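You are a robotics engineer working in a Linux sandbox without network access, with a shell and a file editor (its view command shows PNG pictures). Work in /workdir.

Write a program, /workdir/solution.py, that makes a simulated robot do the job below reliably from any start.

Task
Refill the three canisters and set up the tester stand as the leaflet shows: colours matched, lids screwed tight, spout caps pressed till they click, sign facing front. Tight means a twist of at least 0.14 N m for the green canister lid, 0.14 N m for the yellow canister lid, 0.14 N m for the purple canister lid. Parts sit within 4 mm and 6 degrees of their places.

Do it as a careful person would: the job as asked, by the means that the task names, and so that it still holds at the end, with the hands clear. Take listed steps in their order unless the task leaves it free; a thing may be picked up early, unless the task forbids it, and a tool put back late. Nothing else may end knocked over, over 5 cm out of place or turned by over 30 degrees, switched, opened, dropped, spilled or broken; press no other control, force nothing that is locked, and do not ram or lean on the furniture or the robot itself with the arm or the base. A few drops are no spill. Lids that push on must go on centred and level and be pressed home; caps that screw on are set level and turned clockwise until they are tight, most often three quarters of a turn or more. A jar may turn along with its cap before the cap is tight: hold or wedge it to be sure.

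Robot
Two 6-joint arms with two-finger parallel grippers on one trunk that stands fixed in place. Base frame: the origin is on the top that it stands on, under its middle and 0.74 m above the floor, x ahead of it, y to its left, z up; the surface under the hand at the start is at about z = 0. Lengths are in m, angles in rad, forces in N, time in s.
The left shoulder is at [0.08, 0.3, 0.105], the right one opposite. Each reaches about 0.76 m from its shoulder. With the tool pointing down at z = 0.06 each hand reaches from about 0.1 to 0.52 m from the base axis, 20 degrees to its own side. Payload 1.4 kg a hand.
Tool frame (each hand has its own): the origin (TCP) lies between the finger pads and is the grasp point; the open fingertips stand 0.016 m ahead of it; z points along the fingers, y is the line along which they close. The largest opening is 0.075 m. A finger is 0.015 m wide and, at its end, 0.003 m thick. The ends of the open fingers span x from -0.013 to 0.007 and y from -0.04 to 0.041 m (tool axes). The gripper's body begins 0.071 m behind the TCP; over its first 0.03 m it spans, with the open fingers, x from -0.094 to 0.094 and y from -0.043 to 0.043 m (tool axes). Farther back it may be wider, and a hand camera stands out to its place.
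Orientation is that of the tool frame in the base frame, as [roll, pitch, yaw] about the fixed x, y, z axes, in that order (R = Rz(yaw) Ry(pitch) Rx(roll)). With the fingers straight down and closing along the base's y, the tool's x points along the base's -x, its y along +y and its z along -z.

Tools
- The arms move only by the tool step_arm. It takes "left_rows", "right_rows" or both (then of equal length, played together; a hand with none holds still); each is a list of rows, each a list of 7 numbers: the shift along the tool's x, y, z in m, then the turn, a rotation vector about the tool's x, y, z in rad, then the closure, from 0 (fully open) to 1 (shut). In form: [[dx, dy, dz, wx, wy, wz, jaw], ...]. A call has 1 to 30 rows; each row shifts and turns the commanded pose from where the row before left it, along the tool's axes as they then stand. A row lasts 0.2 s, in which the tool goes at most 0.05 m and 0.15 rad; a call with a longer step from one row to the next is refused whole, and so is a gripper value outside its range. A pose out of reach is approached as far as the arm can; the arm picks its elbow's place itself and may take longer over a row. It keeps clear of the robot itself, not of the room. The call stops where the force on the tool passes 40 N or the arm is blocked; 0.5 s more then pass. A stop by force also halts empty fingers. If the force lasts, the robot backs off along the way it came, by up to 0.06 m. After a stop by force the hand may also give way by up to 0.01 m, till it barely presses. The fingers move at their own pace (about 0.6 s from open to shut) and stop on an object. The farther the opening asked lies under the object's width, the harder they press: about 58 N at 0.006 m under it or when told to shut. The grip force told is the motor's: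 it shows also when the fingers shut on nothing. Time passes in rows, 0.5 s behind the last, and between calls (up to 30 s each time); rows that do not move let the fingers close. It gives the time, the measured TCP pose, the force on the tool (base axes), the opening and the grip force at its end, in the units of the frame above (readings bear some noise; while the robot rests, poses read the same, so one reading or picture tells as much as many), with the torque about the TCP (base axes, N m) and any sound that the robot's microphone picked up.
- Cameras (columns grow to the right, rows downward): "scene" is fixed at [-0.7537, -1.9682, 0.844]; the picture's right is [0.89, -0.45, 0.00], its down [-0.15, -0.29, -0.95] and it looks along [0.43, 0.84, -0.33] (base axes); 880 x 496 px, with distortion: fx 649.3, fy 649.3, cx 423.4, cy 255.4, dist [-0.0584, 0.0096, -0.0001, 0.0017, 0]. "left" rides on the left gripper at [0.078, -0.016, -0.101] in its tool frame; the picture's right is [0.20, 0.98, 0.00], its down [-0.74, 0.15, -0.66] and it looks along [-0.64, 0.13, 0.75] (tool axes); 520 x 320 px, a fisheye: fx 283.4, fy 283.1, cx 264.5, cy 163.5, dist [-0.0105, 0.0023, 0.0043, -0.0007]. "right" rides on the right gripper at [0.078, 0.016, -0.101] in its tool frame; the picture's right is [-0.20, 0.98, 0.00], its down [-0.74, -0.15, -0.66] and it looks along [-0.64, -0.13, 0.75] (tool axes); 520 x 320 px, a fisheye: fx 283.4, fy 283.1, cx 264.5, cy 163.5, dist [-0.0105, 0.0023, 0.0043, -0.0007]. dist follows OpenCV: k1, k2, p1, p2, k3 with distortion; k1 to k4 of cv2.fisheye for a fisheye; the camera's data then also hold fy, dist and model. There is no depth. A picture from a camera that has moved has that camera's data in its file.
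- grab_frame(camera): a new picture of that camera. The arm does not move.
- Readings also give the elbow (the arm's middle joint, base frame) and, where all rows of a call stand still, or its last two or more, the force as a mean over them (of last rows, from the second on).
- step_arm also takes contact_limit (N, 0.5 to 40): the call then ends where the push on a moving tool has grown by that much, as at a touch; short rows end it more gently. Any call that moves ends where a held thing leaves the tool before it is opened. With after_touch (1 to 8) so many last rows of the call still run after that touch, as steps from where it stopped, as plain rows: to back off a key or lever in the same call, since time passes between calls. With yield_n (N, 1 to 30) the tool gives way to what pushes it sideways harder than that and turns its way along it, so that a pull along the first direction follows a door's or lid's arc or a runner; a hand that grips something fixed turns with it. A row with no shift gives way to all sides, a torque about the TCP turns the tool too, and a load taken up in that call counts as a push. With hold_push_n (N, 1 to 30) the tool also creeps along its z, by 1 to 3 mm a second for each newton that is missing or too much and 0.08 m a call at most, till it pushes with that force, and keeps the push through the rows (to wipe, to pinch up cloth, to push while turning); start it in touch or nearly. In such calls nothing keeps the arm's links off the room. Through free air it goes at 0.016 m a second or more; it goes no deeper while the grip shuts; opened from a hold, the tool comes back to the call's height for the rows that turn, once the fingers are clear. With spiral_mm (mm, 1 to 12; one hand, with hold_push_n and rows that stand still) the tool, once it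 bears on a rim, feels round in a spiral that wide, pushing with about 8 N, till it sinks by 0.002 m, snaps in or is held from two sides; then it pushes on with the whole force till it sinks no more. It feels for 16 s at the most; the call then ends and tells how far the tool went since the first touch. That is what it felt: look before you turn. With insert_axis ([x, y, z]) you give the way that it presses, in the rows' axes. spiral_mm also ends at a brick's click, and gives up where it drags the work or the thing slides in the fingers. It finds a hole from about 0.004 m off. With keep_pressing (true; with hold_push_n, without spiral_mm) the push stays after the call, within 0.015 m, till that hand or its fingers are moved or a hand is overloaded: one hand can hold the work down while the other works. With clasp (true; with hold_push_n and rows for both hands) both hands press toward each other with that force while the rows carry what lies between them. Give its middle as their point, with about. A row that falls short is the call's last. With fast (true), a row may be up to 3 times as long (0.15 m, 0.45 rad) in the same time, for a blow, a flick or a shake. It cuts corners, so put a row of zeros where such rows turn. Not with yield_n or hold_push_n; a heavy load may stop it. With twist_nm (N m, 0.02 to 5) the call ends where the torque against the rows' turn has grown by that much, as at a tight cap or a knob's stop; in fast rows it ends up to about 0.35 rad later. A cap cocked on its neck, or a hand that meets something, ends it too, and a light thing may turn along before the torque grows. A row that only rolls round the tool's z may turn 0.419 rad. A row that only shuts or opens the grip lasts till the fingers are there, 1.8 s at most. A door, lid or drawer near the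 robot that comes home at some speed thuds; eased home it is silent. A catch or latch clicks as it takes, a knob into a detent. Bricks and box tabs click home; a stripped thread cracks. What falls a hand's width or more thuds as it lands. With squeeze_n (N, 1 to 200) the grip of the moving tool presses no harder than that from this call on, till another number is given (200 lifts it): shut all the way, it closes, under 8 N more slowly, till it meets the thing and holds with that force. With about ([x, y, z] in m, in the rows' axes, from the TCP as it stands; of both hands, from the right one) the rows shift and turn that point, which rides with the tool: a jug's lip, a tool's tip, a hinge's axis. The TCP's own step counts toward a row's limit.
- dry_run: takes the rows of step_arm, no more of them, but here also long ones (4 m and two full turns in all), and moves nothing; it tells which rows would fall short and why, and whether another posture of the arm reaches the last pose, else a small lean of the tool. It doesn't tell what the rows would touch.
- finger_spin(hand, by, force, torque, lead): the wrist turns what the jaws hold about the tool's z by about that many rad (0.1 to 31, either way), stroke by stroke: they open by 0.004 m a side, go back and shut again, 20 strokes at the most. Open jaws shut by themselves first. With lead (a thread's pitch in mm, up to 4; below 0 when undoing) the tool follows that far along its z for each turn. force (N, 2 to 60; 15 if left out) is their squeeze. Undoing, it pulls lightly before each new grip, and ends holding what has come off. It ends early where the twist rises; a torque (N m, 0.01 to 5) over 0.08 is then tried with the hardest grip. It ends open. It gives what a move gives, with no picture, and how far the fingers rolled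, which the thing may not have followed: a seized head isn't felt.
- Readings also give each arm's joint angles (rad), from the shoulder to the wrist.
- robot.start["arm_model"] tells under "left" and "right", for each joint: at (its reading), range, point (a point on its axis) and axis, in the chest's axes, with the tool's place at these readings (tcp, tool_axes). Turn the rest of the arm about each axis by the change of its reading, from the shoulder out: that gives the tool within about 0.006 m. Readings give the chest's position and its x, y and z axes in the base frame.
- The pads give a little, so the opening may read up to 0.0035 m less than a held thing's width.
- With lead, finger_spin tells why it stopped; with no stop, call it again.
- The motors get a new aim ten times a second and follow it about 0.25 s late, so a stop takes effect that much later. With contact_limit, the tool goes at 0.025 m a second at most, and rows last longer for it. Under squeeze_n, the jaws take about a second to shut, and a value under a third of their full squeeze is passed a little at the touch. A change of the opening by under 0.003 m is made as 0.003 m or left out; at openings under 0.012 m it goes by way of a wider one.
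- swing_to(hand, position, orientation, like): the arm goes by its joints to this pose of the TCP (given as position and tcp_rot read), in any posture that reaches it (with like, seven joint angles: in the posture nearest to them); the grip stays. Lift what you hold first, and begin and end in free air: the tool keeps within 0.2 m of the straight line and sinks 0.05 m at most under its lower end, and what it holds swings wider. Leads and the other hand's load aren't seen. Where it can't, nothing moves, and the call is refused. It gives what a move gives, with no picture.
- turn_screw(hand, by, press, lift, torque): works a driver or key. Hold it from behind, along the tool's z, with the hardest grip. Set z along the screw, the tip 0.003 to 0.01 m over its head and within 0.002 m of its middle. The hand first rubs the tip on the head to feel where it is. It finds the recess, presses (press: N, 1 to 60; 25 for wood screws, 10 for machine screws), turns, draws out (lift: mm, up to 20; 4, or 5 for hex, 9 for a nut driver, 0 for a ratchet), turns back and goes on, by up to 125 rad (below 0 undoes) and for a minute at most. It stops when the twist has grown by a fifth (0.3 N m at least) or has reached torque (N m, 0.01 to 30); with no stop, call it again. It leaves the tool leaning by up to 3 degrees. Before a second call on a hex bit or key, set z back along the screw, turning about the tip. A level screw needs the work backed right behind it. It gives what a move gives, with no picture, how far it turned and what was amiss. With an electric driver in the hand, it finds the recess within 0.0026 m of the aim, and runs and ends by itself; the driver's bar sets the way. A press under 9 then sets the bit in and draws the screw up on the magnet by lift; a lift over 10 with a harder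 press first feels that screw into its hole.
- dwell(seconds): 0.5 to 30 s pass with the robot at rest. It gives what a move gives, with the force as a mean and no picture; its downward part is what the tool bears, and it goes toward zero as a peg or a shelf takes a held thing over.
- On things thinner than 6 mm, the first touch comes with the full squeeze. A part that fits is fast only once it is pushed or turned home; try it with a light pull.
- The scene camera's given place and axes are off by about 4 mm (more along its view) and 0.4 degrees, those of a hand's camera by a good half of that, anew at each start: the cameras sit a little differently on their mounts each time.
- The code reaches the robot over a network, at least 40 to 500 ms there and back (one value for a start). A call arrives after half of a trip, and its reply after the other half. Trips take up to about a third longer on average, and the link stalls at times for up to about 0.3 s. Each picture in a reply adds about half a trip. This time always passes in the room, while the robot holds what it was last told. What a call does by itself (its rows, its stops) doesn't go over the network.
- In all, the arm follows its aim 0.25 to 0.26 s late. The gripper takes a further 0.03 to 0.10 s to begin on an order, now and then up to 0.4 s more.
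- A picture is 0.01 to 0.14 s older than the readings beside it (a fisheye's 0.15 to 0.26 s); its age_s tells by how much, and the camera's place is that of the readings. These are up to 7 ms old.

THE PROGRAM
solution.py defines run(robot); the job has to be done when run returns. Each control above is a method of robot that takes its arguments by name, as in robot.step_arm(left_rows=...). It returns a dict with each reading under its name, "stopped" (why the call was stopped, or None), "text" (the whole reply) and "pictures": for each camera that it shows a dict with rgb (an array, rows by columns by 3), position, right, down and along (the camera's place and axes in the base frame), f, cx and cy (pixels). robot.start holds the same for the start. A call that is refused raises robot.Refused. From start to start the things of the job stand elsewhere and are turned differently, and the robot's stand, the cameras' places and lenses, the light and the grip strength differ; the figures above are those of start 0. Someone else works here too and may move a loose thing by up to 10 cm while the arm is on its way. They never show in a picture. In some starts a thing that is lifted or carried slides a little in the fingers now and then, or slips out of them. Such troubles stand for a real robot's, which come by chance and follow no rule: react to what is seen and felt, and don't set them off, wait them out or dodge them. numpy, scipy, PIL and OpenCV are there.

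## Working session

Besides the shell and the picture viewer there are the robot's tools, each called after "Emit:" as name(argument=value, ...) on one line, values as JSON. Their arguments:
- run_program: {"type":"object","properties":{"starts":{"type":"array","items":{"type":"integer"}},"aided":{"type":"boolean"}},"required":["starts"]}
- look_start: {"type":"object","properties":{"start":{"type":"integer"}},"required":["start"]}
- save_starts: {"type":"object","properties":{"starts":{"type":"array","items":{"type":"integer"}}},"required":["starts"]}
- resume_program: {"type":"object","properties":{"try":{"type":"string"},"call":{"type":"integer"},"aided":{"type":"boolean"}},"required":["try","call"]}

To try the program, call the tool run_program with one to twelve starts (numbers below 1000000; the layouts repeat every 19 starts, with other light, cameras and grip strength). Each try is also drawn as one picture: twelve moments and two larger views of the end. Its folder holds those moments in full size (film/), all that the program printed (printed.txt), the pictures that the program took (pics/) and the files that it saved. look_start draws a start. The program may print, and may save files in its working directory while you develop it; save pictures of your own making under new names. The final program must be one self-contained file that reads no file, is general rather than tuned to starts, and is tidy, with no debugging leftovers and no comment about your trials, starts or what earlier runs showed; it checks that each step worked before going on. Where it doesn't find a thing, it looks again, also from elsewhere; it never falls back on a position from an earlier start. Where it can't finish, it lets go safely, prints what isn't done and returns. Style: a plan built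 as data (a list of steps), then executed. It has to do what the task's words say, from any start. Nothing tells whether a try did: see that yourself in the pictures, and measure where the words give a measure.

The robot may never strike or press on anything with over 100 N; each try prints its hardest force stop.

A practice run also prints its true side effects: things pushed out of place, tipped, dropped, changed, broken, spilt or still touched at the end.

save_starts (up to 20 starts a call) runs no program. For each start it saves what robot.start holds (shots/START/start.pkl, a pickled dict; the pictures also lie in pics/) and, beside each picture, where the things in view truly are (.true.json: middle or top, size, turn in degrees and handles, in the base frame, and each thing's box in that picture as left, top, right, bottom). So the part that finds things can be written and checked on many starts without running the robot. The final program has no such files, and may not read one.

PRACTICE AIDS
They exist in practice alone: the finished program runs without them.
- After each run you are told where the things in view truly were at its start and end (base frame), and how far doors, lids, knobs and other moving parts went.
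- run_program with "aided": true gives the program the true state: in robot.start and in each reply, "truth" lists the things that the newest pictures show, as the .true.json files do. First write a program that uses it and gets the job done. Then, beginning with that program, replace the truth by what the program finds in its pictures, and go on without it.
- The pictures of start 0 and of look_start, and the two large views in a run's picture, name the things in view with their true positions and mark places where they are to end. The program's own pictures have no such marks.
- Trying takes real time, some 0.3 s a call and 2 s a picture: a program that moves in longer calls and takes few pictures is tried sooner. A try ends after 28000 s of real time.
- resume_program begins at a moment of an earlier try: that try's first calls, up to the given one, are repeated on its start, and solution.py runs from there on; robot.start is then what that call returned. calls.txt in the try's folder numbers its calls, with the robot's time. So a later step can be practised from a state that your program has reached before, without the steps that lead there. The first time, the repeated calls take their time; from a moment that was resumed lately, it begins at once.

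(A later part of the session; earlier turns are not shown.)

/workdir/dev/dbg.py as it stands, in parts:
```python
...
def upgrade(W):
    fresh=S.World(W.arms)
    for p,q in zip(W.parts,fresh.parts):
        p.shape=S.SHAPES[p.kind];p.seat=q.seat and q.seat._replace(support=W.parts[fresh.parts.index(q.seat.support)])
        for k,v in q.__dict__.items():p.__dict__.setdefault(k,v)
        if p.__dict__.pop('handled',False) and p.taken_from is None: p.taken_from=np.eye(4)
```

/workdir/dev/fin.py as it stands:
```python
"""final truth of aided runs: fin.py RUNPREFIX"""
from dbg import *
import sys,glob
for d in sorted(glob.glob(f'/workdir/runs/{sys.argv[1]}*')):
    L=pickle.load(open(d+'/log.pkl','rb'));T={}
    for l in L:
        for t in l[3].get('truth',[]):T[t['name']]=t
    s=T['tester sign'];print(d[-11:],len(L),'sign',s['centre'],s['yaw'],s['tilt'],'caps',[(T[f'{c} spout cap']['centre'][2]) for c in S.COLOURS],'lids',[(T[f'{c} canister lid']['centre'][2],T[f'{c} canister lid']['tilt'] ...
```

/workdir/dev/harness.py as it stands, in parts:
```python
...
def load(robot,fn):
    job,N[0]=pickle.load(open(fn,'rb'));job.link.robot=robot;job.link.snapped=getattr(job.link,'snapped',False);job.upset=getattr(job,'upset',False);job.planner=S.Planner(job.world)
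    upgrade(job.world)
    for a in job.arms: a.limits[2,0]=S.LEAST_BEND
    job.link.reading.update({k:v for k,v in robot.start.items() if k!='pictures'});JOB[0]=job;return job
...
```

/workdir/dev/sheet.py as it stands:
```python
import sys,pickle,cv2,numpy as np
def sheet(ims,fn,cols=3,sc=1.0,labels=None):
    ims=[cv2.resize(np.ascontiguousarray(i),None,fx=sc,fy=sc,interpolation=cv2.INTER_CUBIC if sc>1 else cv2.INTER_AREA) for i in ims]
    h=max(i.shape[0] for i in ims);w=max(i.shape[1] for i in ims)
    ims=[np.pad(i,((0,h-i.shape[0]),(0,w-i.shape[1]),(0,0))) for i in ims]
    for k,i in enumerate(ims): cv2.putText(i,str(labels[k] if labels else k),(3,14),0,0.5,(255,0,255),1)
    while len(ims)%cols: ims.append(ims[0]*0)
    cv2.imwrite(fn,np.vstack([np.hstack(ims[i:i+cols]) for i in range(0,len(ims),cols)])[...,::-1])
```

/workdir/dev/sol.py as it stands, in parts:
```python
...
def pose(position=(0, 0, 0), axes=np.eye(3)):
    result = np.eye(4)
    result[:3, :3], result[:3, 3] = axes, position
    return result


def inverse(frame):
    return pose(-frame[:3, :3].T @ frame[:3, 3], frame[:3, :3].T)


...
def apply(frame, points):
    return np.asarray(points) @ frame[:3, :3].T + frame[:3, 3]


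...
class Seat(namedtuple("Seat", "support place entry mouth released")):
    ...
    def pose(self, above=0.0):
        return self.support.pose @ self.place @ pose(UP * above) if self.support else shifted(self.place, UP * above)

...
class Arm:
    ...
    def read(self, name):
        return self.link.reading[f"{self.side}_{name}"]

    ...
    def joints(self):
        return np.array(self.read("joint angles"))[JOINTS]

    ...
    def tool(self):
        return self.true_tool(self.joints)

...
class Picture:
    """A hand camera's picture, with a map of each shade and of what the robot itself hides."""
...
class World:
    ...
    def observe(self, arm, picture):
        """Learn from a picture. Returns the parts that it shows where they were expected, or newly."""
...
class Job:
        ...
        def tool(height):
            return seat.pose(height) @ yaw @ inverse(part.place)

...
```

Emit:
run_program(starts=[41,45,49,50,51,52,53,54], aided=true)

```text
start 41: the program ran to its end; ended at 1056 s after 702 calls; force stops 0; side effects: none; picture: runs/044_start41/film.png
truly, at the start (base frame, m): green wipes canister middle [0.452, 0.226, 0.05], turned -97.0 degrees; green banded wipes roll middle [0.199, -0.396, 0.051], turned -108.0 degrees; yellow wipes canister middle [0.418, 0.368, 0.05], turned -47.0 degrees; yellow banded wipes roll middle [0.432, -0.244, 0.051], turned -25.0 degrees; purple wipes canister middle [0.399, 0.128, 0.05], turned -7.0 degrees; purple banded wipes roll middle [0.13, -0.084, 0.051], turned 84.0 degrees; tester sign middle [0.207, 0.022, 0.028], turned -82.0 degrees; green canister lid middle [0.198, 0.336, 0.012], turned 50.0 degrees; green spout cap middle [0.236, -0.262, 0.007], turned 9.0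 degrees; yellow canister lid middle [0.211, 0.166, 0.012], turned -68.0 degrees; yellow spout cap middle [0.362, -0.281, 0.007], turned -58.0 degrees; purple canister lid middle [0.367, 0.27, 0.012], turned -103.0 degrees; purple spout cap middle [0.386, -0.388, 0.007], turned -34.0 degrees; tester stand leaflet middle [0.595, -0.143, 0.133], turned -84.0 degrees; slotted block middle [0.207, 0.022, 0.008], turned -82.0 degrees; black end cap middle [0.315, -0.625, 0.009], turned -98.0 degrees
truly, at the end (base frame, m): green wipes canister middle [0.336, 0.024, 0.056], turned 14.0 degrees; yellow wipes canister middle [0.336, -0.069, 0.056], turned 60.0 degrees; yellow banded wipes roll middle [0.336, -0.07, 0.061], turned -176.0 degrees; purple wipes canister middle [0.337, -0.165, 0.056], turned 55.0 degrees; tester sign middle [0.27, -0.069, 0.029], turned -90.0 degrees; green canister lid middle [0.336, 0.024, 0.104], turned -110.0 degrees; green spout cap middle [0.336, 0.024, 0.117], turned -170.0 degrees; yellow canister lid middle [0.336, -0.069, 0.104], turned 83.0 degrees; yellow spout cap middle [0.336, -0.069, 0.117], turned -44.0 degrees; purple canister lid middle [0.337, -0.165, 0.104], turned -42.0 degrees; purple spout cap middle [0.337, -0.165, 0.117], turned -63.0 degrees
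ok 702 ['616:the sign does not go into its slot']

start 45: the program ran to its end; ended at 951 s after 584 calls; force stops 0; side effects: none; picture: runs/044_start45/film.png
truly, at the start (base frame, m): green wipes canister middle [0.41, 0.639, 0.05], turned -96.0 degrees; green banded wipes roll middle [0.096, 0.089, 0.051], turned -128.0 degrees; yellow wipes canister middle [0.404, 0.751, 0.05], turned -71.0 degrees; yellow banded wipes roll middle [0.224, 0.005, 0.051], turned 129.0 degrees; purple wipes canister middle [0.377, 0.539, 0.05], turned -89.0 degrees; purple banded wipes roll middle [0.183, 0.202, 0.051], turned 102.0 degrees; tester sign middle [0.2, 0.429, 0.028], turned -89.0 degrees; green canister lid middle [0.27, 0.738, 0.012], turned -104.0 degrees; green spout cap middle [0.293, 0.141, 0.007], turned -116.0 degrees; yellow canister lid middle [0.285, 0.526, 0.012], turned -83.0 degrees; yellow spout cap middle [0.382, 0.125, 0.007], turned -40.0 degrees; purple canister lid middle [0.259, 0.628, 0.012], turned -158.0 degrees; purple spout cap middle [0.173, -0.137, 0.007], turned 13.0 degrees; blue label back middle [0.355, -0.325, 0.009], turned -86.0 degrees; pink label back middle [0.44, -0.325, 0.009], turned -96.0 degrees; black end cap middle [0.315, -0.225, 0.009], turned -98.0 degrees
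truly, at the end (base frame, m): green wipes canister middle [0.335, 0.425, 0.056], turned 9.0 degrees; yellow wipes canister middle [0.336, 0.331, 0.056], turned 24.0 degrees; purple wipes canister middle [0.336, 0.236, 0.056], turned 61.0 degrees; tester sign middle [0.27, 0.33, 0.029], turned -90.0 degrees; green canister lid middle [0.335, 0.425, 0.104], turned -104.0 degrees; green spout cap middle [0.335, 0.425, 0.117], turned 33.0 degrees; yellow canister lid middle [0.336, 0.331, 0.104], turned -37.0 degrees; yellow spout cap middle [0.336, 0.331, 0.117], turned -72.0 degrees; purple canister lid middle [0.336, 0.236, 0.104], turned -53.0 degrees; purple spout cap middle [0.336, 0.236, 0.117], turned 29.0 degrees; blue label back middle [0.355, -0.325, 0.009], turned -86.0 degrees; orange label back middle [0.27, -0.325, 0.009], turned -87.0 degrees; black end cap middle [0.315, -0.225, 0.009], turned -98.0 degrees; pink label back middle [0.44, -0.325, 0.009], turned -96.0 degrees; slotted block middle [0.2, 0.429, 0.008], turned -89.0 degrees; tester stand leaflet middle [0.597, 0.406, 0.133], turned -95.0 degrees
ok 584 []

start 49: the program ran to its end; ended at 826 s after 570 calls; force stops 0; side effects: none; picture: runs/044_start49/film.png
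truly, at the start (base frame, m): green wipes canister middle [0.386, 0.323, 0.05], turned -83.0 degrees; green banded wipes roll middle [0.156, -0.168, 0.051], turned -38.0 degrees; yellow wipes canister middle [0.483, 0.381, 0.05], turned 178.0 degrees; yellow banded wipes roll middle [0.436, 0.065, 0.051], turned -158.0 degrees; purple wipes canister middle [0.447, 0.195, 0.05], turned -18.0 degrees; purple banded wipes roll middle [0.443, -0.192, 0.051], turned 142.0 degrees; tester sign middle [0.187, 0.106, 0.028], turned -87.0 degrees; green canister lid middle [0.203, 0.41, 0.012], turned 0.0 degrees; green spout cap middle [0.342, -0.201, 0.007], turned -65.0 degrees; yellow canister lid middle [0.273, 0.244, 0.012], turned -78.0 degrees; yellow spout cap middle [0.21, -0.279, 0.007], turned 48.0 degrees; purple canister lid middle [0.292, 0.338, 0.012], turned -72.0 degrees; purple spout cap middle [0.323, -0.333, 0.007], turned -117.0 degrees; black end cap middle [0.315, -0.525, 0.009], turned -98.0 degrees; slotted block middle [0.187, 0.106, 0.008], turned -87.0 degrees; tester stand leaflet middle [0.614, 0.068, 0.133], turned -89.0 degrees
truly, at the end (base frame, m): green wipes canister middle [0.337, 0.126, 0.056], turned 70.0 degrees; yellow wipes canister middle [0.337, 0.03, 0.056], turned -72.0 degrees; purple wipes canister middle [0.336, -0.064, 0.056], turned 119.0 degrees; tester sign middle [0.27, 0.03, 0.029], turned -90.0 degrees; green canister lid middle [0.337, 0.126, 0.104], turned -72.0 degrees; green spout cap middle [0.337, 0.126, 0.117], turned 165.0 degrees; yellow canister lid middle [0.337, 0.03, 0.104], turned -62.0 degrees; yellow spout cap middle [0.337, 0.03, 0.117], turned 124.0 degrees; purple canister lid middle [0.336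, -0.064, 0.104], turned 158.0 degrees; purple spout cap middle [0.336, -0.064, 0.117], turned -58.0 degrees; black end cap middle [0.315, -0.525, 0.009], turned -98.0 degrees
ok 570 ['484:the purple cap is not where it was']

start 50: the program ran to its end; ended at 809 s after 539 calls; force stops 0; side effects: none; picture: runs/044_start50/film.png
truly, at the start (base frame, m): green wipes canister middle [0.514, 0.208, 0.05], turned -106.0 degrees; green banded wipes roll middle [0.426, -0.232, 0.051], turned -23.0 degrees; yellow wipes canister middle [0.482, 0.325, 0.05], turned -16.0 degrees; yellow banded wipes roll middle [0.504, -0.48, 0.051], turned -25.0 degrees; purple wipes canister middle [0.423, 0.177, 0.05], turned 20.0 degrees; purple banded wipes roll middle [0.09, -0.101, 0.051], turned 166.0 degrees; tester sign middle [0.19, -0.12, 0.028], turned -119.0 degrees; green canister lid middle [0.181, 0.33, 0.012], turned -179.0 degrees; green spout cap middle [0.318, -0.249, 0.007], turned -148.0 degrees; yellow canister lid middle [0.182, 0.134, 0.012], turned -55.0 degrees; yellow spout cap middle [0.183, -0.221, 0.007], turned 90.0 degrees; purple canister lid middle [0.321, 0.151, 0.012], turned -129.0 degrees; purple spout cap middle [0.128, -0.498, 0.007], turned -91.0 degrees; tester stand leaflet middle [0.571, -0.131, 0.133], turned -90.0 degrees; slotted block middle [0.19, -0.12, 0.008], turned -119.0 degrees; black end cap middle [0.315, -0.625, 0.009], turned -98.0 degrees
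truly, at the end (base frame, m): green wipes canister middle [0.336, 0.024, 0.056], turned 5.0 degrees; yellow wipes canister middle [0.336, -0.069, 0.056], turned 75.0 degrees; purple wipes canister middle [0.335, -0.165, 0.056], turned 70.0 degrees; tester sign middle [0.27, -0.07, 0.029], turned -90.0 degrees; green canister lid middle [0.336, 0.024, 0.104], turned -130.0 degrees; green spout cap middle [0.336, 0.024, 0.117], turned 108.0 degrees; yellow canister lid middle [0.336, -0.069, 0.104], turned 97.0 degrees; yellow spout cap middle [0.336, -0.069, 0.117], turned 60.0 degrees; purple canister lid middle [0.335, -0.165, 0.104], turned 173.0 degrees; purple spout cap middle [0.335, -0.165, 0.117], turned -6.0 degrees; tester stand leaflet middle [0.571, -0.131, 0.133], turned -90.0 degrees; slotted block middle [0.189, -0.119, 0.008], turned -120.0 degrees
ok 539 ['475:the purple cap is not where it was']

start 51: the program ran to its end; ended at 757 s after 563 calls; force stops 0; side effects: none; picture: runs/044_start51/film.png
truly, at the start (base frame, m): green wipes canister middle [0.462, 0.223, 0.05], turned -102.0 degrees; green banded wipes roll middle [0.438, -0.188, 0.051], turned 77.0 degrees; yellow wipes canister middle [0.523, 0.312, 0.05], turned -48.0 degrees; yellow banded wipes roll middle [0.444, -0.027, 0.051], turned 95.0 degrees; purple wipes canister middle [0.415, 0.126, 0.05], turned -91.0 degrees; purple banded wipes roll middle [0.163, -0.202, 0.051], turned -144.0 degrees; tester sign middle [0.163, -0.07, 0.028], turned -99.0 degrees; green canister lid middle [0.164, 0.283, 0.012], turned -77.0 degrees; green spout cap middle [0.265, -0.27, 0.007], turned -13.0 degrees; yellow canister lid middle [0.328, 0.153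, 0.012], turned -8.0 degrees; yellow spout cap middle [0.395, -0.419, 0.007], turned 69.0 degrees; purple canister lid middle [0.183, 0.12, 0.012], turned -82.0 degrees; purple spout cap middle [0.249, -0.437, 0.007], turned 50.0 degrees; tester stand leaflet middle [0.606, -0.142, 0.133], turned -94.0 degrees; slotted block middle [0.163, -0.07, 0.008], turned -99.0 degrees; black end cap middle [0.315, -0.625, 0.009], turned -98.0 degrees
truly, at the end (base frame, m): green wipes canister middle [0.337, 0.025, 0.056], turned 4.0 degrees; yellow wipes canister middle [0.336, -0.071, 0.056], turned 48.0 degrees; yellow banded wipes roll middle [0.336, -0.07, 0.061], turned -88.0 degrees; purple wipes canister middle [0.336, -0.166, 0.056], turned -1.0 degrees; tester sign middle [0.27, -0.07, 0.029], turned -90.0 degrees; green canister lid middle [0.337, 0.025, 0.104], turned 33.0 degrees; green spout cap middle [0.337, 0.025, 0.117], turned 166.0 degrees; yellow canister lid middle [0.336, -0.071, 0.104], turned -19.0 degrees; yellow spout cap middle [0.336, -0.071, 0.117], turned 25.0 degrees; purple canister lid middle [0.336, -0.166, 0.104], turned 37.0 degrees; purple spout cap middle [0.336, -0.166, 0.117], turned 35.0 degrees
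ok 563 []

start 52: the program ran to its end; ended at 945 s after 550 calls; force stops 0; side effects: none; picture: runs/044_start52/film.png
truly, at the start (base frame, m): green wipes canister middle [0.371, 0.333, 0.05], turned -87.0 degrees; green banded wipes roll middle [0.161, -0.31, 0.051], turned -163.0 degrees; yellow wipes canister middle [0.425, 0.418, 0.05], turned 154.0 degrees; yellow banded wipes roll middle [0.345, -0.289, 0.051], turned 80.0 degrees; purple wipes canister middle [0.42, 0.247, 0.05], turned -3.0 degrees; purple banded wipes roll middle [0.512, -0.256, 0.051], turned 73.0 degrees; tester sign middle [0.195, 0.106, 0.028], turned -91.0 degrees; green canister lid middle [0.246, 0.424, 0.012], turned -58.0 degrees; green spout cap middle [0.213, -0.119, 0.007], turned -92.0 degrees; yellow canister lid middle [0.268, 0.246, 0.012], turned -70.0 degrees; yellow spout cap middle [0.197, -0.238, 0.007], turned -9.0 degrees; purple canister lid middle [0.285, 0.335, 0.012], turned -90.0 degrees; purple spout cap middle [0.32, -0.38, 0.007], turned -5.0 degrees; tester stand leaflet middle [0.587, 0.115, 0.133], turned -84.0 degrees; black end cap middle [0.315, -0.525, 0.009], turned -98.0 degrees; slotted block middle [0.195, 0.106, 0.008], turned -91.0 degrees
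truly, at the end (base frame, m): green wipes canister middle [0.335, 0.126, 0.056], turned 67.0 degrees; yellow wipes canister middle [0.336, 0.03, 0.056], turned -86.0 degrees; purple wipes canister middle [0.335, -0.065, 0.056], turned 135.0 degrees; tester sign middle [0.269, 0.03, 0.029], turned -90.0 degrees; green canister lid middle [0.335, 0.126, 0.104], turned -116.0 degrees; green spout cap middle [0.335, 0.126, 0.117], turned 87.0 degrees; yellow canister lid middle [0.336, 0.03, 0.104], turned -56.0 degrees; yellow spout cap middle [0.336, 0.03, 0.117], turned 156.0 degrees; purple canister lid middle [0.335, -0.065, 0.104], turned -116.0 degrees; purple spout cap middle [0.335, -0.065, 0.117], turned 161.0 degrees; black end cap middle [0.315, -0.525, 0.009], turned -98.0 degrees
ok 550 ['49:the green canister is not where it was']

start 53: the program ran to its end; ended at 953 s after 566 calls; force stops 0; side effects: none; picture: runs/044_start53/film.png
truly, at the start (base frame, m): green wipes canister middle [0.511, 0.215, 0.05], turned -74.0 degrees; green banded wipes roll middle [0.159, -0.283, 0.051], turned -88.0 degrees; yellow wipes canister middle [0.509, 0.359, 0.05], turned -47.0 degrees; yellow banded wipes roll middle [0.471, -0.383, 0.051], turned -91.0 degrees; purple wipes canister middle [0.37, 0.203, 0.05], turned -25.0 degrees; purple banded wipes roll middle [0.192, -0.151, 0.051], turned 58.0 degrees; tester sign middle [0.171, 0.002, 0.028], turned -86.0 degrees; green canister lid middle [0.328, 0.426, 0.012], turned -64.0 degrees; green spout cap middle [0.241, -0.236, 0.007], turned -57.0 degrees; yellow canister lid middle [0.275, 0.196, 0.012], turned -83.0 degrees; yellow spout cap middle [0.387, -0.2, 0.007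], turned 145.0 degrees; purple canister lid middle [0.399, 0.294, 0.012], turned -83.0 degrees; purple spout cap middle [0.374, -0.41, 0.007], turned -95.0 degrees; black end cap middle [0.315, -0.575, 0.009], turned -98.0 degrees; orange label back middle [0.27, -0.675, 0.009], turned -87.0 degrees; blue label back middle [0.355, -0.675, 0.009], turned -86.0 degrees
truly, at the end (base frame, m): green wipes canister middle [0.336, 0.075, 0.056], turned 60.0 degrees; yellow wipes canister middle [0.336, -0.02, 0.056], turned 80.0 degrees; purple wipes canister middle [0.336, -0.115, 0.056], turned 62.0 degrees; tester sign middle [0.27, -0.02, 0.029], turned -90.0 degrees; green canister lid middle [0.336, 0.075, 0.104], turned 11.0 degrees; green spout cap middle [0.336, 0.075, 0.117], turned -121.0 degrees; yellow canister lid middle [0.336, -0.02, 0.104], turned -32.0 degrees; yellow spout cap middle [0.336, -0.02, 0.117], turned 176.0 degrees; purple canister lid middle [0.336, -0.115, 0.104], turned -97.0 degrees; purple spout cap middle [0.336, -0.115, 0.117], turned 26.0 degrees; tester stand leaflet middle [0.554, -0.079, 0.133], turned -99.0 degrees
ok 566 []

start 54: the program ran to its end; ended at 829 s after 549 calls; force stops 0; side effects: none; picture: runs/044_start54/film.png
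truly, at the start (base frame, m): green wipes canister middle [0.475, 0.359, 0.05], turned -87.0 degrees; green banded wipes roll middle [0.165, -0.062, 0.051], turned -18.0 degrees; yellow wipes canister middle [0.41, 0.502, 0.05], turned -30.0 degrees; yellow banded wipes roll middle [0.114, 0.032, 0.051], turned -176.0 degrees; purple wipes canister middle [0.378, 0.325, 0.05], turned -22.0 degrees; purple banded wipes roll middle [0.313, -0.384, 0.051], turned 125.0 degrees; tester sign middle [0.19, 0.068, 0.028], turned -82.0 degrees; green canister lid middle [0.216, 0.469, 0.012], turned -96.0 degrees; green spout cap middle [0.36, -0.124, 0.007], turned -9.0 degrees; yellow canister lid middle [0.292, 0.302, 0.012], turned -102.0 degrees; yellow spout cap middle [0.235, -0.222, 0.007], turned -5.0 degrees; purple canister lid middle [0.173, 0.279, 0.012], turned -91.0 degrees; purple spout cap middle [0.359, -0.184, 0.007], turned -62.0 degrees; black end cap middle [0.315, -0.475, 0.009], turned -98.0 degrees; tester stand leaflet middle [0.571, 0.05, 0.133], turned -95.0 degrees; pink label back middle [0.44, -0.575, 0.009], turned -96.0 degrees
truly, at the end (base frame, m): green wipes canister middle [0.335, 0.175, 0.056], turned 20.0 degrees; yellow wipes canister middle [0.337, 0.08, 0.056], turned 28.0 degrees; purple wipes canister middle [0.335, -0.015, 0.056], turned 116.0 degrees; tester sign middle [0.27, 0.08, 0.029], turned -90.0 degrees; green canister lid middle [0.335, 0.175, 0.104], turned -51.0 degrees; green spout cap middle [0.335, 0.175, 0.117], turned -114.0 degrees; yellow canister lid middle [0.337, 0.08, 0.104], turned -86.0 degrees; yellow spout cap middle [0.337, 0.08, 0.117], turned -95.0 degrees; purple canister lid middle [0.335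, -0.015, 0.104], turned 167.0 degrees; purple spout cap middle [0.335, -0.015, 0.117], turned 58.0 degrees; black end cap middle [0.315, -0.475, 0.009], turned -98.0 degrees
ok 549 []
```

```bash
cd /workdir/dev && python fin.py 044; cat tr.sh; ./tr.sh 044_start41 545 702 230
```

```text
044_start41 702 sign [0.27, -0.069, 0.029] -90.0 1 caps [0.117, 0.117, 0.117] lids [(0.104, 0), (0.104, 0), (0.104, 0)] rolls [0.061, 0.061, 0.061]
044_start45 584 sign [0.27, 0.33, 0.029] -90.0 0 caps [0.117, 0.117, 0.117] lids [(0.104, 0), (0.104, 0), (0.104, 0)] rolls [0.061, 0.061, 0.061]
044_start49 570 sign [0.27, 0.03, 0.029] -90.0 0 caps [0.117, 0.117, 0.117] lids [(0.104, 0), (0.104, 0), (0.104, 0)] rolls [0.061, 0.061, 0.061]
044_start50 539 sign [0.27, -0.07, 0.029] -90.0 1 caps [0.117, 0.117, 0.117] lids [(0.104, 0), (0.104, 0), (0.104, 0)] rolls [0.061, 0.061, 0.061]
044_start51 563 sign [0.27, -0.07, 0.029] -90.0 1 caps [0.117, 0.117, 0.117] lids [(0.104, 0), (0.104, 0), (0.104, 0)] rolls [0.061, 0.061, 0.061]
044_start52 550 sign [0.269, 0.03, 0.029] -90.0 2 caps [0.117, 0.117, 0.117] lids [(0.104, 0), (0.104, 0), (0.104, 0)] rolls [0.061, 0.061, 0.061]
044_start53 566 sign [0.27, -0.02, 0.029] -90.0 0 caps [0.117, 0.117, 0.117] lids [(0.104, 0), (0.104, 0), (0.104, 0)] rolls [0.061, 0.061, 0.061]
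044_start54 549 sign [0.27, 0.08, 0.029] -90.0 0 caps [0.117, 0.117, 0.117] lids [(0.104, 0), (0.104, 0), (0.104, 0)] rolls [0.061, 0.061, 0.061]
#!/bin/bash
# tr.sh RUN from to : compact trace
awk -v a=$2 -v b=$3 '/^#/{n=substr($1,2)+0} n>=a&&n<=b' /workdir/runs/$1/trace.txt | grep -vE "/travel|^Mishap" | sed -E 's/#([0-9]+) [a-z_\/]*\/([a-z_]+\/[a-z_]+) /#\1 \2 /; s/ M\[[^]]*\]//; s/stops so far.*N //; s/head pan[^]]*\]//' | cut -c1-${4:-160}
#545 rise/move 1 r p[195.6 19.2 82.9] F[-1. -3. -1.] g2.1/34.7 
#546 look r d0.6/0.13 [ sta glid rsig] held[-0.8 -0.2 6.9] true[0.207, 0.022, 0.056] tilt1
#548 square_up/press 1 r p[257.6 -72.  81.8] F[2. 5. 1.] g2.1/35.0 
#549 look r d0.5/0.22 [ sta ylid plid rsig] seat[-2.2 -2.6 25.7] tilt[0.6 1.4] held[-0.8 -0.3 6.8] true[0.268, -0.071, 0.055] tilt1
#550 steer/move 1 r p[259.4 -71.8 76.4] F[-0. 1. -0.] g2.1/34.9 
#551 square_up/move 1 r p[259.2 -71.7 65.1] F[-0. 1. 2.] g2.1/34.9 
#552 square_up/press 1 r p[258.5 -72.  63.9] F[-1. -2. 4.] g2.1/34.9 
#553 square_up/press 1 r p[258.1 -71.6 63.9] F[-0. -1. 1.] g2.1/34.7 
#554 square_up/press 1 r p[256.2 -74.5 68.9] F[ 2. 1. -0.] g2.1/35.3 
#555 slot_in/press 2 r p[254.9 -77.4 91.3] F[1. 3. 2.] g2.1/34.5 
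#556 look r d1.0/0.30 [ sta ylid plid rsig] seat[-1.  3.5 38.6] tilt[ -5. -10.2] held[-0.9 -0.3 5.7] true[0.266, -0.07, 0.067] tilt11
#557 steer/move 1 r p[256.3 -76.4 87.8] F[3. 3. 1.] g2.1/34.7 
#558 look r d0.3/0.08 [ sta ylid plid rsig] seat[ 1.6 4.2 34.3] tilt[ -6. -10.8] held[-0.9 -0.3 5.6] true[0.269, -0.069, 0.062] tilt13
#559 steer/move 1 r p[255.3 -76.5 80.9] F[-1. 0. -1.] g2.1/35.4 
#560 steer/move 1 r p[256.4 -76.6 81.4] F[0. 2. 0.] g2.1/35.0 
#561 slot_in/move 1 r p[257.8 -76.6 78.1] F[2. 2. 6.] g2.1/34.4 
#562 follow/press 10 r p[253.4 -51.7 65. ] F[-4. -3. -2.] g2.1/34.7 
#563 slot_in/press 1 r p[250.2 -54.  76.7] F[-0. -1. -2.] g2.1/34.6 
#564 square_up/press 2 r p[256.6 -73.3 82.7] F[-2. -3. -1.] g2.1/35.0 
#565 look r d1.0/0.33 [ sta ylid plid rsig] seat[-2. -2.6 28.7] tilt[0.6 0.2] held[-0.9 -0.3 5.5] true[0.268, -0.073, 0.057] tilt4
#566 steer/move 1 r p[260.5 -69.8 80.5] F[1. 1. 1.] g2.1/34.9 
#567 steer/move 1 r p[259.7 -70.8 74.4] F[1. 1. 0.] g2.1/34.4 
#568 square_up/move 1 r p[256.1 -72.8 64.1] F[0. 3. 5.] g2.1/35.2 
#569 square_up/press 1 r p[253. -73.4 60.4] F[-1. 0. 4.] g2.1/34.7 
#570 square_up/press 1 r p[252.7 -73.5 60.5] F[-1. -1. 1.] g2.1/35.2 
#571 square_up/press 1 r p[254.7 -72.3 67. ] F[ 0. -0. -1.] g2.1/34.9 
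#572 slot_in/press 2 r p[256.5 -74.6 88.3] F[1. 3. 1.] g2.1/34.9 
#573 look r d0.8/0.27 [ sta ylid plid rsig] seat[-0.1 5.2 37.9] tilt[-4.9 -9.9] held[-0.9 -0.1 2.3] true[0.268, -0.069, 0.063] tilt7
#574 steer/move 1 r p[256.8 -77.4 83.6] F[2. 3. 2.] g2.1/34.9 
#575 steer/move 1 r p[255.7 -76.1 83.8] F[ 1. 2. -0.] g2.1/35.0 
#576 look r d0.6/0.19 [ sta ylid plid rsig] seat[ 1.4 3.5 34. ] tilt[ -5.9 -11.3] held[-1. -0.1 2.2] true[0.269, -0.071, 0.059] tilt10
#577 steer/move 1 r p[256.4 -76.4 80. ] F[0. 1. 1.] g2.1/34.8 
#578 steer/move 1 r p[256.5 -76.4 80. ] F[-0. -0. 1.] g2.1/34.9 
#579 slot_in/move 1 r p[258.6 -74.9 73.3] F[0. 1. 5.] g2.1/34.9 
#580 follow/press 10 r p[253.9 -50.7 61.4] F[-2. -3. -1.] g2.1/35.0 
#581 slot_in/press 1 r p[251. -52.5 74.4] F[-2. -3. -2.] g2.1/34.9 
#582 square_up/press 2 r p[256. -73.6 80. ] F[-1. -1. -1.] g2.1/35.2 
#583 look r d0.4/0.17 [ sta ylid plid rsig] seat[-3.8 -2.4 28.7] tilt[0.5 0.1] held[-1. -0.1 2.2] true[0.266, -0.073, 0.054] tilt6
#584 steer/move 1 r p[260.4 -70.4 74.3] F[ 1. -0. 1.] g2.1/35.3 
#585 steer/move 1 r p[260.4 -70.5 72.7] F[1. 0. 1.] g2.1/35.1 
#586 square_up/move 1 r p[260.1 -73.4 63.1] F[1. 4. 9.] g2.1/35.0 
#587 square_up/press 1 r p[259.5 -73.  63. ] F[1. 0. 8.] g2.1/34.5 
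#588 square_up/press 1 r p[259.6 -73.4 63.1] F[1. 0. 4.] g2.1/35.3 
#589 square_up/press 1 r p[257. -76.7 68.5] F[-1. -0. -1.] g2.1/35.3 
#590 slot_in/press 2 r p[254.4 -75.7 91.3] F[1. 3. 1.] g2.1/35.0 
#591 look r d0.9/0.31 [ sta ylid plid rsig] seat[-1.7 4.9 39.2] tilt[ -4.9 -10.2] held[-0.9 -0.1 4.9] true[0.266, -0.069, 0.067] tilt11
#592 steer/move 1 r p[256.6 -77.6 85.9] F[1. 2. 2.] g2.1/35.3 
#593 steer/move 1 r p[257. -77.1 86. ] F[1. 3. 0.] g2.1/34.7 
#594 look r d0.4/0.12 [ sta ylid plid rsig] seat[ 1.6 3.4 33.5] tilt[ -5.7 -11. ] held[-0.9 -0.1 4.8] true[0.269, -0.07, 0.061] tilt12
#595 steer/move 1 r p[256.5 -76.  81.8] F[3. 4. 2.] g2.1/34.2 
#596 slot_in/move 1 r p[256.2 -76.4 77. ] F[1. 3. 6.] g2.1/34.9 
#597 follow/press 10 r p[254. -51.7 64.2] F[-1. -0. 0.] g2.1/34.8 
#598 slot_in/press 1 r p[251.6 -54.4 77.3] F[-1. -2. -3.] g2.1/34.7 
#599 square_up/press 2 r p[256.9 -73.  82. ] F[-1. -2. -1.] g2.1/35.0 
#600 look r d0.7/0.35 [ sta ylid plid rsig] seat[-2.3 -1.4 28.3] tilt[ 0.8 -0.1] held[-0.9 -0.1 4.7] true[0.268, -0.072, 0.057] tilt3
#601 steer/move 1 r p[261.3 -69.6 80. ] F[ 1. -0. 1.] g2.1/35.2 
#602 steer/move 1 r p[259.4 -72.2 74.5] F[1. 0. 1.] g2.1/35.2 
#603 square_up/move 1 r p[253.6 -74.  60.3] F[-2. -1. 3.] g2.1/35.2 
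#604 square_up/press 1 r p[250.9 -75.6 53.3] F[-3. -2. 4.] g2.1/35.1 
#605 square_up/press 1 r p[251.1 -75.8 53.6] F[-2. -1. -1.] g2.1/35.3 
#606 square_up/press 1 r p[253.8 -73.8 60.1] F[-2. -2. -2.] g2.1/35.1 
#607 slot_in/press 2 r p[256.5 -74.1 80.9] F[2. 3. 1.] g2.1/35.0 
#608 look r d0.7/0.21 [ sta ylid plid rsig] seat[-1.2 4.6 37.7] tilt[ -4.9 -10.3] held[-1.2 0.5 -4.5] true[0.268, -0.069, 0.056] tilt7
#609 steer/move 1 r p[257.3 -75.5 77.6] F[2. 2. 0.] g2.1/34.9 
#610 steer/move 1 r p[257.3 -75.5 77.6] F[1. 2. 1.] g2.1/35.1 
#611 look r d0.2/0.07 [ sta ylid plid rsig] seat[ 1.  3.6 34.6] tilt[ -5.7 -11.2] held[-1.2 0.5 -4.5] true[0.27, -0.07, 0.053] tilt8
#612 steer/move 1 r p[259. -73.7 74.4] F[-1. 1. 1.] g2.1/35.1 
#613 steer/move 1 r p[258.3 -74.8 72.5] F[ 0. 2. -0.] g2.1/35.4 
#614 slot_in/move 1 r p[258.8 -73.7 69.4] F[-0. 1. 6.] g2.1/35.5 
#615 follow/press 10 r p[254. -49.8 55.2] F[-3. -2. -1.] g2.1/34.4 
#616 slot_in/press 1 r p[251.5 -51.7 68. ] F[-1. -1. -2.] g2.1/35.4 
!! TROUBLE the sign does not go into its slot
#617 attempt/recover dwell {'seconds': 0.5} l p[311.4 325.8 375.5] F[ 1. 0. -0.] g0.8/0.1 
#617 attempt/recover dwell {'seconds': 0.5} r p[251.2 -51.5 68. ] F[-1. -0. -1.] g2.1/34.9 
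#618 recover/set_gap 1 l p[311.4 325.6 375.5] F[ 1. -1. 0.] g74.5/0.0 
#619 attempt/recover 1 r p[250.2 -51.3 68. ] F[ 0. -1. 0.] g2.1/35.3 
#620 rise/move 2 r p[248.8 -53.3 120.1] F[-1. -1. -2.] g2.1/34.8 
#622 square_up/press 1 r p[259.4 -72.2 75.4] F[ 2. 2. -0.] g2.1/34.5 
#623 look r d1.1/0.27 [ sta ylid plid rsig] seat[-0.8 -1.7 30. ] tilt[0.5 0.3] held[-1.2 0.6 -4.5] true[0.27, -0.074, 0.05] tilt9
#624 steer/move 1 r p[259.5 -73.4 71.2] F[3. 1. 6.] g2.1/35.3 
#625 steer/move 1 r p[260. -73.3 66.8] F[ 1. -0. 7.] g2.1/35.5 
#626 square_up/move 1 r p[259.8 -73.4 61.6] F[ 2. 3. 14.] g2.1/35.1 
#627 square_up/press 1 r p[259.4 -73.9 61.2] F[-1. -1. 11.] g2.1/34.7 
#628 square_up/press 1 r p[260.2 -74.4 61.7] F[-2. -3. 7.] g2.1/35.2 
#629 square_up/press 1 r p[257.6 -75.8 70.9] F[-2. -4. -1.] g2.1/34.9 
#630 slot_in/press 2 r p[255.7 -74.9 89.1] F[2. 2. 2.] g2.1/35.2 
#631 look r d1.0/0.24 [ sta ylid plid rsig] seat[-0.5 5.1 38.9] tilt[ -5.2 -10. ] held[-0.9 0.5 3.5] true[0.268, -0.068, 0.066] tilt11
#632 steer/move 1 r p[256.3 -78.  84.8] F[2. 3. 1.] g2.1/35.0 
#633 steer/move 1 r p[256.7 -77.6 84.8] F[ 0. 1. -1.] g2.1/35.2 
#634 look r d0.2/0.10 [ sta ylid plid rsig] seat[ 0.7 2.9 33.6] tilt[ -5.5 -11.3] held[-0.9 0.5 3.4] true[0.269, -0.071, 0.061] tilt12
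#635 steer/move 1 r p[259.4 -74.9 83.3] F[-0. 0. 0.] g2.1/34.7 
#636 steer/move 1 r p[256.8 -76.1 80.1] F[-2. -1. 0.] g2.1/35.3 
#637 slot_in/move 1 r p[257.7 -76.3 76.1] F[-1. 1. 5.] g2.1/35.4 
#638 follow/press 10 r p[253.6 -51.  61.6] F[-2. -1. -1.] g2.1/35.1 
#639 slot_in/press 1 r p[250.6 -54.  72.9] F[-2. -3. -2.] g2.1/34.9 
#640 square_up/press 2 r p[257.5 -74.  78.9] F[-2. -4. -2.] g2.1/34.3 
#641 look r d0.9/0.35 [ sta ylid plid rsig] seat[-2.3 -3.1 26.5] tilt[0.9 0.4] held[-0.9 0.4 3.4] true[0.269, -0.074, 0.054] tilt5
#642 steer/move 1 r p[262.2 -68.9 77. ] F[1. 0. 0.] g2.1/35.2 
#643 steer/move 1 r p[260.2 -72.1 73.1] F[1. 1. 2.] g2.1/34.6 
#644 square_up/move 1 r p[256.6 -73.9 62.2] F[0. 1. 4.] g2.1/35.5 
#645 square_up/press 1 r p[253.4 -73.2 58.3] F[-1. 2. 5.] g2.1/35.7 
#646 square_up/press 1 r p[254.3 -74.1 58.3] F[-1. 1. 2.] g2.1/35.1 
#647 square_up/press 1 r p[254.9 -73.6 63.7] F[-1. -1. -1.] g2.1/35.0 
#648 slot_in/press 2 r p[256.5 -74.3 85.7] F[1. 2. 2.] g2.1/35.3 
#649 look r d0.5/0.24 [ sta ylid plid rsig] seat[-1.  4.8 37.5] tilt[-4.7 -9.9] held[-1.  0.6 0.2] true[0.268, -0.069, 0.062] tilt7
#650 steer/move 1 r p[257.6 -77.1 80.5] F[2. 2. 1.] g2.1/34.9 
#651 steer/move 1 r p[257.5 -77.1 80.5] F[ 1. 1. -1.] g2.1/35.0 
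#652 look r d0.4/0.10 [ sta ylid plid rsig] seat[ 1.2 2.7 33. ] tilt[ -5.8 -11.1] held[-1.  0.6 0.1] true[0.27, -0.072, 0.057] tilt9
#653 steer/move 1 r p[257.7 -75.  80.9] F[ 1. -0. -0.] g2.1/35.1 
#654 steer/move 1 r p[257.4 -75.3 77.7] F[0. 0. 1.] g2.1/35.0 
#655 slot_in/move 1 r p[257.9 -74.6 71.3] F[1. 1. 6.] g2.1/34.8 
#656 follow/press 10 r p[253.6 -50.4 58.1] F[-3. -2. -2.] g2.1/34.9 
#657 slot_in/press 1 r p[250.1 -53.  70.4] F[-4. -3. -3.] g2.1/35.3 
#658 square_up/press 2 r p[257.6 -74.2 76. ] F[-3. -3. -1.] g2.1/34.6 
#659 look r d0.9/0.28 [ sta ylid plid rsig] seat[-2.2 -3.6 26.7] tilt[0.7 0.4] held[-1.  0.6 0.1] true[0.268, -0.075, 0.051] tilt7
#660 steer/move 1 r p[261.3 -69.1 73.7] F[ 0. -0. 1.] g2.1/34.7 
#661 steer/move 1 r p[259.7 -70.9 70.5] F[ 0. 0. -0.] g2.1/34.7 
#662 square_up/move 1 r p[256.7 -73.  62.1] F[0. 1. 7.] g2.1/35.1 
#663 square_up/press 1 r p[251.3 -73.5 53.2] F[-1. -0. 6.] g2.1/35.0 
#664 square_up/press 1 r p[251.7 -74.  53.3] F[-0. 0. 2.] g2.1/34.9 
#665 square_up/press 1 r p[252.9 -75.2 57.1] F[-2. -3. -2.] g2.1/35.0 
#666 slot_in/press 2 r p[257.6 -75.2 80.1] F[2. 2. 1.] g2.1/34.5 
#667 look r d1.0/0.30 [ sta ylid plid rsig] seat[-1.2 3.3 36.7] tilt[ -4.6 -10. ] held[-1.2 0.9 -4.8] true[0.268, -0.071, 0.056] tilt5
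#668 steer/move 1 r p[258.1 -74.9 76.8] F[2. 2. 1.] g2.1/34.8 
#669 look r d0.3/0.07 [ sta ylid plid rsig] seat[ 1.8 3.7 34.1] tilt[ -5.7 -11.2] held[-1.2 0.9 -4.8] true[0.271, -0.07, 0.053] tilt7
#670 steer/move 1 r p[257.6 -74.9 72.3] F[ 3. 1. -0.] g2.1/34.8 
#671 slot_in/move 1 r p[257.7 -74.5 68.5] F[1. 2. 6.] g2.1/34.8 
#672 follow/press 10 r p[259.1 -45.7 58.1] F[-4. -2. -0.] g2.1/35.0 
#673 follow/press 10 r p[260.5 -76.1 53.6] F[-2. 1. 4.] g2.1/34.5 
#674 follow/press 5 r p[259.3 -71.8 51.7] F[-2. -4. 11.] g2.1/35.3 
#675 slot_in/press 1 r p[259.6 -72.  52.1] F[-2. -3. 7.] g2.1/34.9 
#676 look r d1.0/0.29 [ sta ylid rsig] seat[ 0.5 -0.2 8.4] tilt[ 0.1 -1.3] held[-1.2 0.9 -4.8] true[0.271, -0.071, 0.029] tilt2
#677 slot_in/press 1 r p[258.6 -74.6 64.5] F[-1. -2. -2.] g2.1/34.9 
#678 square_up/press 1 r p[257.2 -74.4 68.4] F[-1. -1. -2.] g2.1/34.9 
#679 look r d0.6/0.10 [ sta ylid plid rsig] seat[-3.8 -2.9 23.8] tilt[1.1 0.2] held[-1.2 0.9 -4.8] true[0.267, -0.073, 0.044] tilt3
#680 steer/move 1 r p[259.5 -72.9 67.8] F[-0. -0. 0.] g2.1/35.1 
#681 steer/move 1 r p[261. -70.  66.2] F[-0. -2. -1.] g2.1/35.3 
#682 square_up/move 1 r p[263.1 -68.5 61.8] F[-0. 1. 9.] g2.1/34.9 
#683 square_up/press 1 r p[262.1 -68.2 61.2] F[ 1. 2. 14.] g2.1/35.4 
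#684 square_up/press 1 r p[262.7 -68.  62.3] F[ 2. 2. 10.] g2.1/35.1 
#685 square_up/press 1 r p[257.8 -75.  66.8] F[-2. -1. -1.] g2.1/35.0 
#686 slot_in/press 2 r p[257.5 -76.3 87.7] F[2. 4. 0.] g2.1/35.0 
#687 look r d1.0/0.24 [ sta ylid plid rsig] seat[-0.7 3.4 35.6] tilt[-4.6 -9.9] held[-0.8 0.8 4.2] true[0.268, -0.07, 0.065] tilt11
#688 steer/move 1 r p[256.6 -76.7 86.8] F[ 0. 1. -0.] g2.1/35.3 
#689 steer/move 1 r p[257.8 -76.8 85.8] F[-0. -1. -1.] g2.1/34.7 
#690 look r d0.6/0.16 [ sta ylid plid rsig] seat[ 2.2 4.3 34.9] tilt[ -5.9 -11.5] held[-0.8 0.8 4.1] true[0.27, -0.07, 0.063] tilt13
#691 steer/move 1 r p[257.7 -75.  84.1] F[ 0. -0. 1.] g2.1/35.0 
#692 steer/move 1 r p[257. -76.2 81.7] F[1. 1. 1.] g2.1/34.7 
#693 slot_in/move 1 r p[256. -77.2 71.3] F[-1. -0. 1.] g2.1/35.1 
#694 follow/press 10 r p[258.9 -47.2 65.5] F[-2. -2. -1.] g2.1/35.1 
#695 follow/press 10 r p[260. -78.3 58.4] F[-1. -2. 1.] g2.1/35.6 
#696 follow/press 5 r p[259.9 -72.  52.3] F[-2. -3. 6.] g2.1/34.7 
#697 slot_in/press 1 r p[259.1 -71.3 53.7] F[-2. -5. 4.] g2.1/35.4 
#698 look r d1.3/0.30 [ sta ylid rsig] seat[ 0. -0.1 0.6] tilt[ 0.3 -0.6] held[-0.8 0.7 4. ] true[0.271, -0.07, 0.03] tilt2
#699 let_go/set_gap 1 r p[260. -71.7 52.3] F[ 0. -1. 1.] g17.0/0.0 
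#700 rise/move 1 r p[255.8 -75.6 75.7] F[ 0. -0. -3.] g17.0/0.0 
#701 look r d1.1/0.13 [ sta ylid plid rsig] seat[-0.1 -0.  0.1] tilt[-1.1 0. ] true[0.27, -0.069, 0.029] tilt1
== straighten ['sign'] after call 701 t=1050
== stand_back [] after call 701 t=1050
```

```bash
cd /workdir/runs && for d in 03[3-9]_* 04[0-4]_*; do [ -f $d/trace.txt ] && echo "$d $(grep -c 'slot_in/move' $d/trace.txt) $(grep -m1 'slot_in/move' $d/trace.txt | awk '{print $4}')"; done | awk '$2>0' | column -c 200
```

```text
bash: column: command not found
```

```bash
cd /workdir/runs && for d in 03[3-9]_* 04[0-4]_*; do [ -f $d/trace.txt ] && echo "$d $(grep -c 'slot_in/move' $d/trace.txt) $(grep -m1 'slot_in/move' $d/trace.txt | awk '{print $4}')"; done | awk '$2>0' | paste - - - - 
```

```text
036_start21 1 l	038_start29 1 r	038_start34 1 r	038_start35 1 l
038_start36 1 r	038_start37 1 l	041_start33 1 r	042_start3 1 l
042_start32 1 r	042_start6 1 l	043_start40 1 l	043_start42 1 l
043_start43 1 l	043_start44 1 l	043_start45 1 l	043_start46 1 l
043_start48 1 r	044_start41 8 r	044_start45 1 l	044_start49 1 r
044_start50 1 r	044_start51 1 r	044_start52 1 l	044_start53 1 r
044_start54 1 l			
```

```bash
cd /workdir/dev && cat dbg.py | head -70; cat > t20.py <<'E'
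from dbg import *
import sys,glob,re
for d in sys.argv[1:]:
  for run in sorted(glob.glob(f'/workdir/runs/{d}*')):
    tr=open(run+'/trace.txt').read().split('\n')
    ns=[int(l.split()[0][1:]) for l in tr if 'slot_in/move' in l]
    for n in ns:
        fn=[f for f in sorted(glob.glob(run+'/snap/*.pkl')) if int(f[-8:-4])<n][-1]
        w,arm,data,T=pickle.load(open(fn,'rb'))
        upgrade(w)
        pic=S.Picture(data,arm,w.arms);w.observe(arm,pic)
        R=S.inverse(w.sign.seat.pose())@w.sign.pose
        end=np.sign(arm.tool[1,0]);c=S.apply(R,[0,end*S.SIGN_END,0])
        t=T.get('tester sign')
        P=w.sign.pose;yaw=np.degrees(np.arctan2(-P[0,1],P[1,1]))
        sy=np.degrees(np.arctan2(-w.stand.pose[0,1],w.stand.pose[1,1]))
        print(run[-11:],n,arm.side,'end',end,'corner',(c*1e3).round(1),'yaw est',round(yaw-sy,1),'true',t and (t['yaw'],t['centre'],t['tilt']),'estc',(S.apply(R,S.UP*.0225)*1e3).round(1), arm.joints.round(2))
E
python t20.py 044 043
```

```text
import pickle,cv2,numpy as np,time
import sol as S
from sheet import sheet
np.set_printoptions(precision=4,suppress=True,linewidth=170)
class FakeRobot:
    class Refused(Exception):pass
    def __init__(s,start):s.start=start
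def draw(W,arm,pic,seen,sc=1.5):
    im=pic.data['rgb'].copy();e=cv2.morphologyEx(pic.blocked.astype(np.uint8),cv2.MORPH_GRADIENT,np.ones((2,2)))>0;im[e]=(255,255,0)
    im=cv2.resize(im,None,fx=sc,fy=sc,interpolation=cv2.INTER_CUBIC)
    for p in W.parts:
        if p.place is None or p.holder not in(None,arm):continue
        v=S.inverse(arm.camera)@p.pose;o=pic.outline(p,v,W.in_the_way(arm,p,v))
        if not len(o.pixels):continue
        d,ok=pic.find_edges(o,2)
        for u,k,e in zip(o.pixels,ok,d):cv2.circle(im,tuple(np.round((u+.5)*sc-.5).astype(int).tolist()),1,((0,255,255) if p in seen else (0,0,255)) if k and abs(e)<.8 else (255,0,0),-1)
    return im
def tname(p): return {'canister':f'{p.colour} wipes canister','roll':f'{p.colour} banded wipes roll','lid':f'{p.colour} canister lid','cap':f'{p.colour} spout cap','sign':'tester sign'}.get(p.kind)

def upgrade(W):
    fresh=S.World(W.arms)
    for p,q in zip(W.parts,fresh.parts):
        p.shape=S.SHAPES[p.kind];p.seat=q.seat and q.seat._replace(support=W.parts[fresh.parts.index(q.seat.support)])
        for k,v in q.__dict__.items():p.__dict__.setdefault(k,v)
        if p.__dict__.pop('handled',False) and p.taken_from is None: p.taken_from=np.eye(4)
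044_start41 561 right end -1.0 corner [  2.  -69.4  20.1] yaw est 0.3 true (-89.0, [0.269, -0.069, 0.062], 13) estc [-0.7 -0.1 56.3] [ 0.88  0.08  1.88  0.98  1.52 -0.64]
044_start41 579 right end -1.0 corner [  1.6 -70.   19.1] yaw est 0.1 true (-90.0, [0.269, -0.071, 0.059], 10) estc [-0.9 -0.9 55.9] [ 0.87  0.07  1.9   0.96  1.51 -0.65]
044_start41 596 right end -1.0 corner [  2.1 -70.2  19.1] yaw est 0.4 true (-89.0, [0.269, -0.07, 0.061], 12) estc [-0.7 -0.9 55.5] [ 0.87  0.06  1.9   0.96  1.5  -0.65]
044_start41 614 right end -1.0 corner [  1.7 -70.   20. ] yaw est 0.5 true (-90.0, [0.27, -0.07, 0.053], 8) estc [-1.3 -0.8 56.5] [ 0.87  0.08  1.91  0.94  1.51 -0.65]
044_start41 637 right end -1.0 corner [  1.2 -70.7  18.9] yaw est 0.4 true (-89.0, [0.269, -0.071, 0.061], 12) estc [-1.5 -1.6 55.6] [ 0.86  0.07  1.9   0.97  1.49 -0.66]
044_start41 655 right end -1.0 corner [  1.8 -70.8  18.4] yaw est 0.4 true (-90.0, [0.27, -0.072, 0.057], 9) estc [-1.  -1.7 54.9] [ 0.86  0.07  1.91  0.95  1.5  -0.65]
044_start41 671 right end -1.0 corner [  2.2 -69.9  19.4] yaw est 0.3 true (-90.0, [0.271, -0.07, 0.053], 7) estc [-0.5 -0.7 56. ] [ 0.87  0.09  1.9   0.94  1.5  -0.65]
044_start41 693 right end -1.0 corner [  2.6 -69.1  19.8] yaw est 0.3 true (-90.0, [0.27, -0.07, 0.063], 13) estc [-0.2 -0.2 56.8] [ 0.86  0.06  1.9   0.96  1.49 -0.66]
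044_start45 575 left end -1.0 corner [  0.9 -69.2  19.3] yaw est 0.5 true (-89.0, [0.268, 0.33, 0.063], 13) estc [-1.9 -0.2 56.2] [-0.16 -0.29  2.21  1.15  1.77  1.41]
044_start49 548 right end -1.0 corner [  1.7 -70.6  18.6] yaw est 0.5 true (-89.0, [0.268, 0.029, 0.062], 13) estc [-1.2 -1.2 54.6] [ 0.98  0.22  1.73  0.82  1.41 -0.51]
044_start50 530 right end -1.0 corner [  1.6 -69.7  19.9] yaw est 0.5 true (-89.0, [0.268, -0.071, 0.063], 13) estc [-1.3 -0.4 56.2] [ 0.91  0.01  1.93  0.9   1.49 -0.65]
044_start51 554 right end -1.0 corner [  1.2 -70.9  20.2] yaw est 0.5 true (-89.0, [0.268, -0.071, 0.063], 13) estc [-1.7 -1.5 56.2] [ 0.87  0.07  1.88  0.99  1.5  -0.73]
044_start52 541 left end 1.0 corner [ 2.1 69.8 20.2] yaw est -0.7 true (-91.0, [0.269, 0.031, 0.064], 13) estc [-1.   0.6 56.9] [ 0.87  0.04  1.95  0.79  1.35 -0.71]
044_start53 557 right end -1.0 corner [  1.7 -70.1  18.2] yaw est 0.4 true (-89.0, [0.269, -0.02, 0.06], 13) estc [-1.1 -0.8 54.5] [ 1.    0.18  1.76  0.92  1.53 -0.54]
044_start54 531 left end 1.0 corner [ 2.4 70.  19.7] yaw est -0.6 true (-91.0, [0.268, 0.08, 0.062], 13) estc [-0.7  0.6 55.8] [ 0.82  0.07  1.89  1.02  1.47 -0.74]
043_start40 564 left end 1.0 corner [ 3.6 69.3 19.7] yaw est -0.8 true (-91.0, [0.27, -0.169, 0.065], 14) estc [ 0.4  0.4 56.9] [ 1.06  0.43  1.58  0.44  1.26 -0.38]
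043_start42 547 left end 1.0 corner [ 2.5 69.8 19. ] yaw est -0.5 true (-90.0, [0.269, 0.031, 0.062], 12) estc [-0.3  0.6 55.3] [ 0.98  0.18  1.76  0.96  1.57 -0.55]
043_start43 529 left end 1.0 corner [ 1.6 70.2 18.4] yaw est -0.3 true (-90.0, [0.268, 0.032, 0.061], 13) estc [-1.1  0.9 54.7] [ 0.98  0.16  1.78  0.94  1.53 -0.55]
043_start44 561 left end 1.0 corner [ 3.3 68.  19.8] yaw est -0.7 true (-91.0, [0.269, 0.079, 0.063], 14) estc [ 0.1 -0.9 56.8] [ 0.84  0.02  1.94  0.96  1.46 -0.77]
043_start45 534 left end -1.0 corner [  2.2 -69.7  19.3] yaw est 0.6 true (-89.0, [0.269, 0.33, 0.063], 13) estc [-0.9 -0.7 56.3] [-0.16 -0.29  2.21  1.14  1.76  1.4 ]
043_start46 569 left end 1.0 corner [ 1.9 70.7 19.3] yaw est -0.2 true (-91.0, [0.269, 0.03, 0.062], 13) estc [-0.6  1.2 55.4] [ 0.83  0.08  1.92  0.85  1.34 -0.65]
043_start48 519 right end -1.0 corner [  2.7 -69.4  18.9] yaw est 0.3 true (-89.0, [0.269, -0.17, 0.062], 13) estc [-0.2 -0.2 55.6] [ 0.6  -0.2   2.14  0.99  1.45 -0.97]
```

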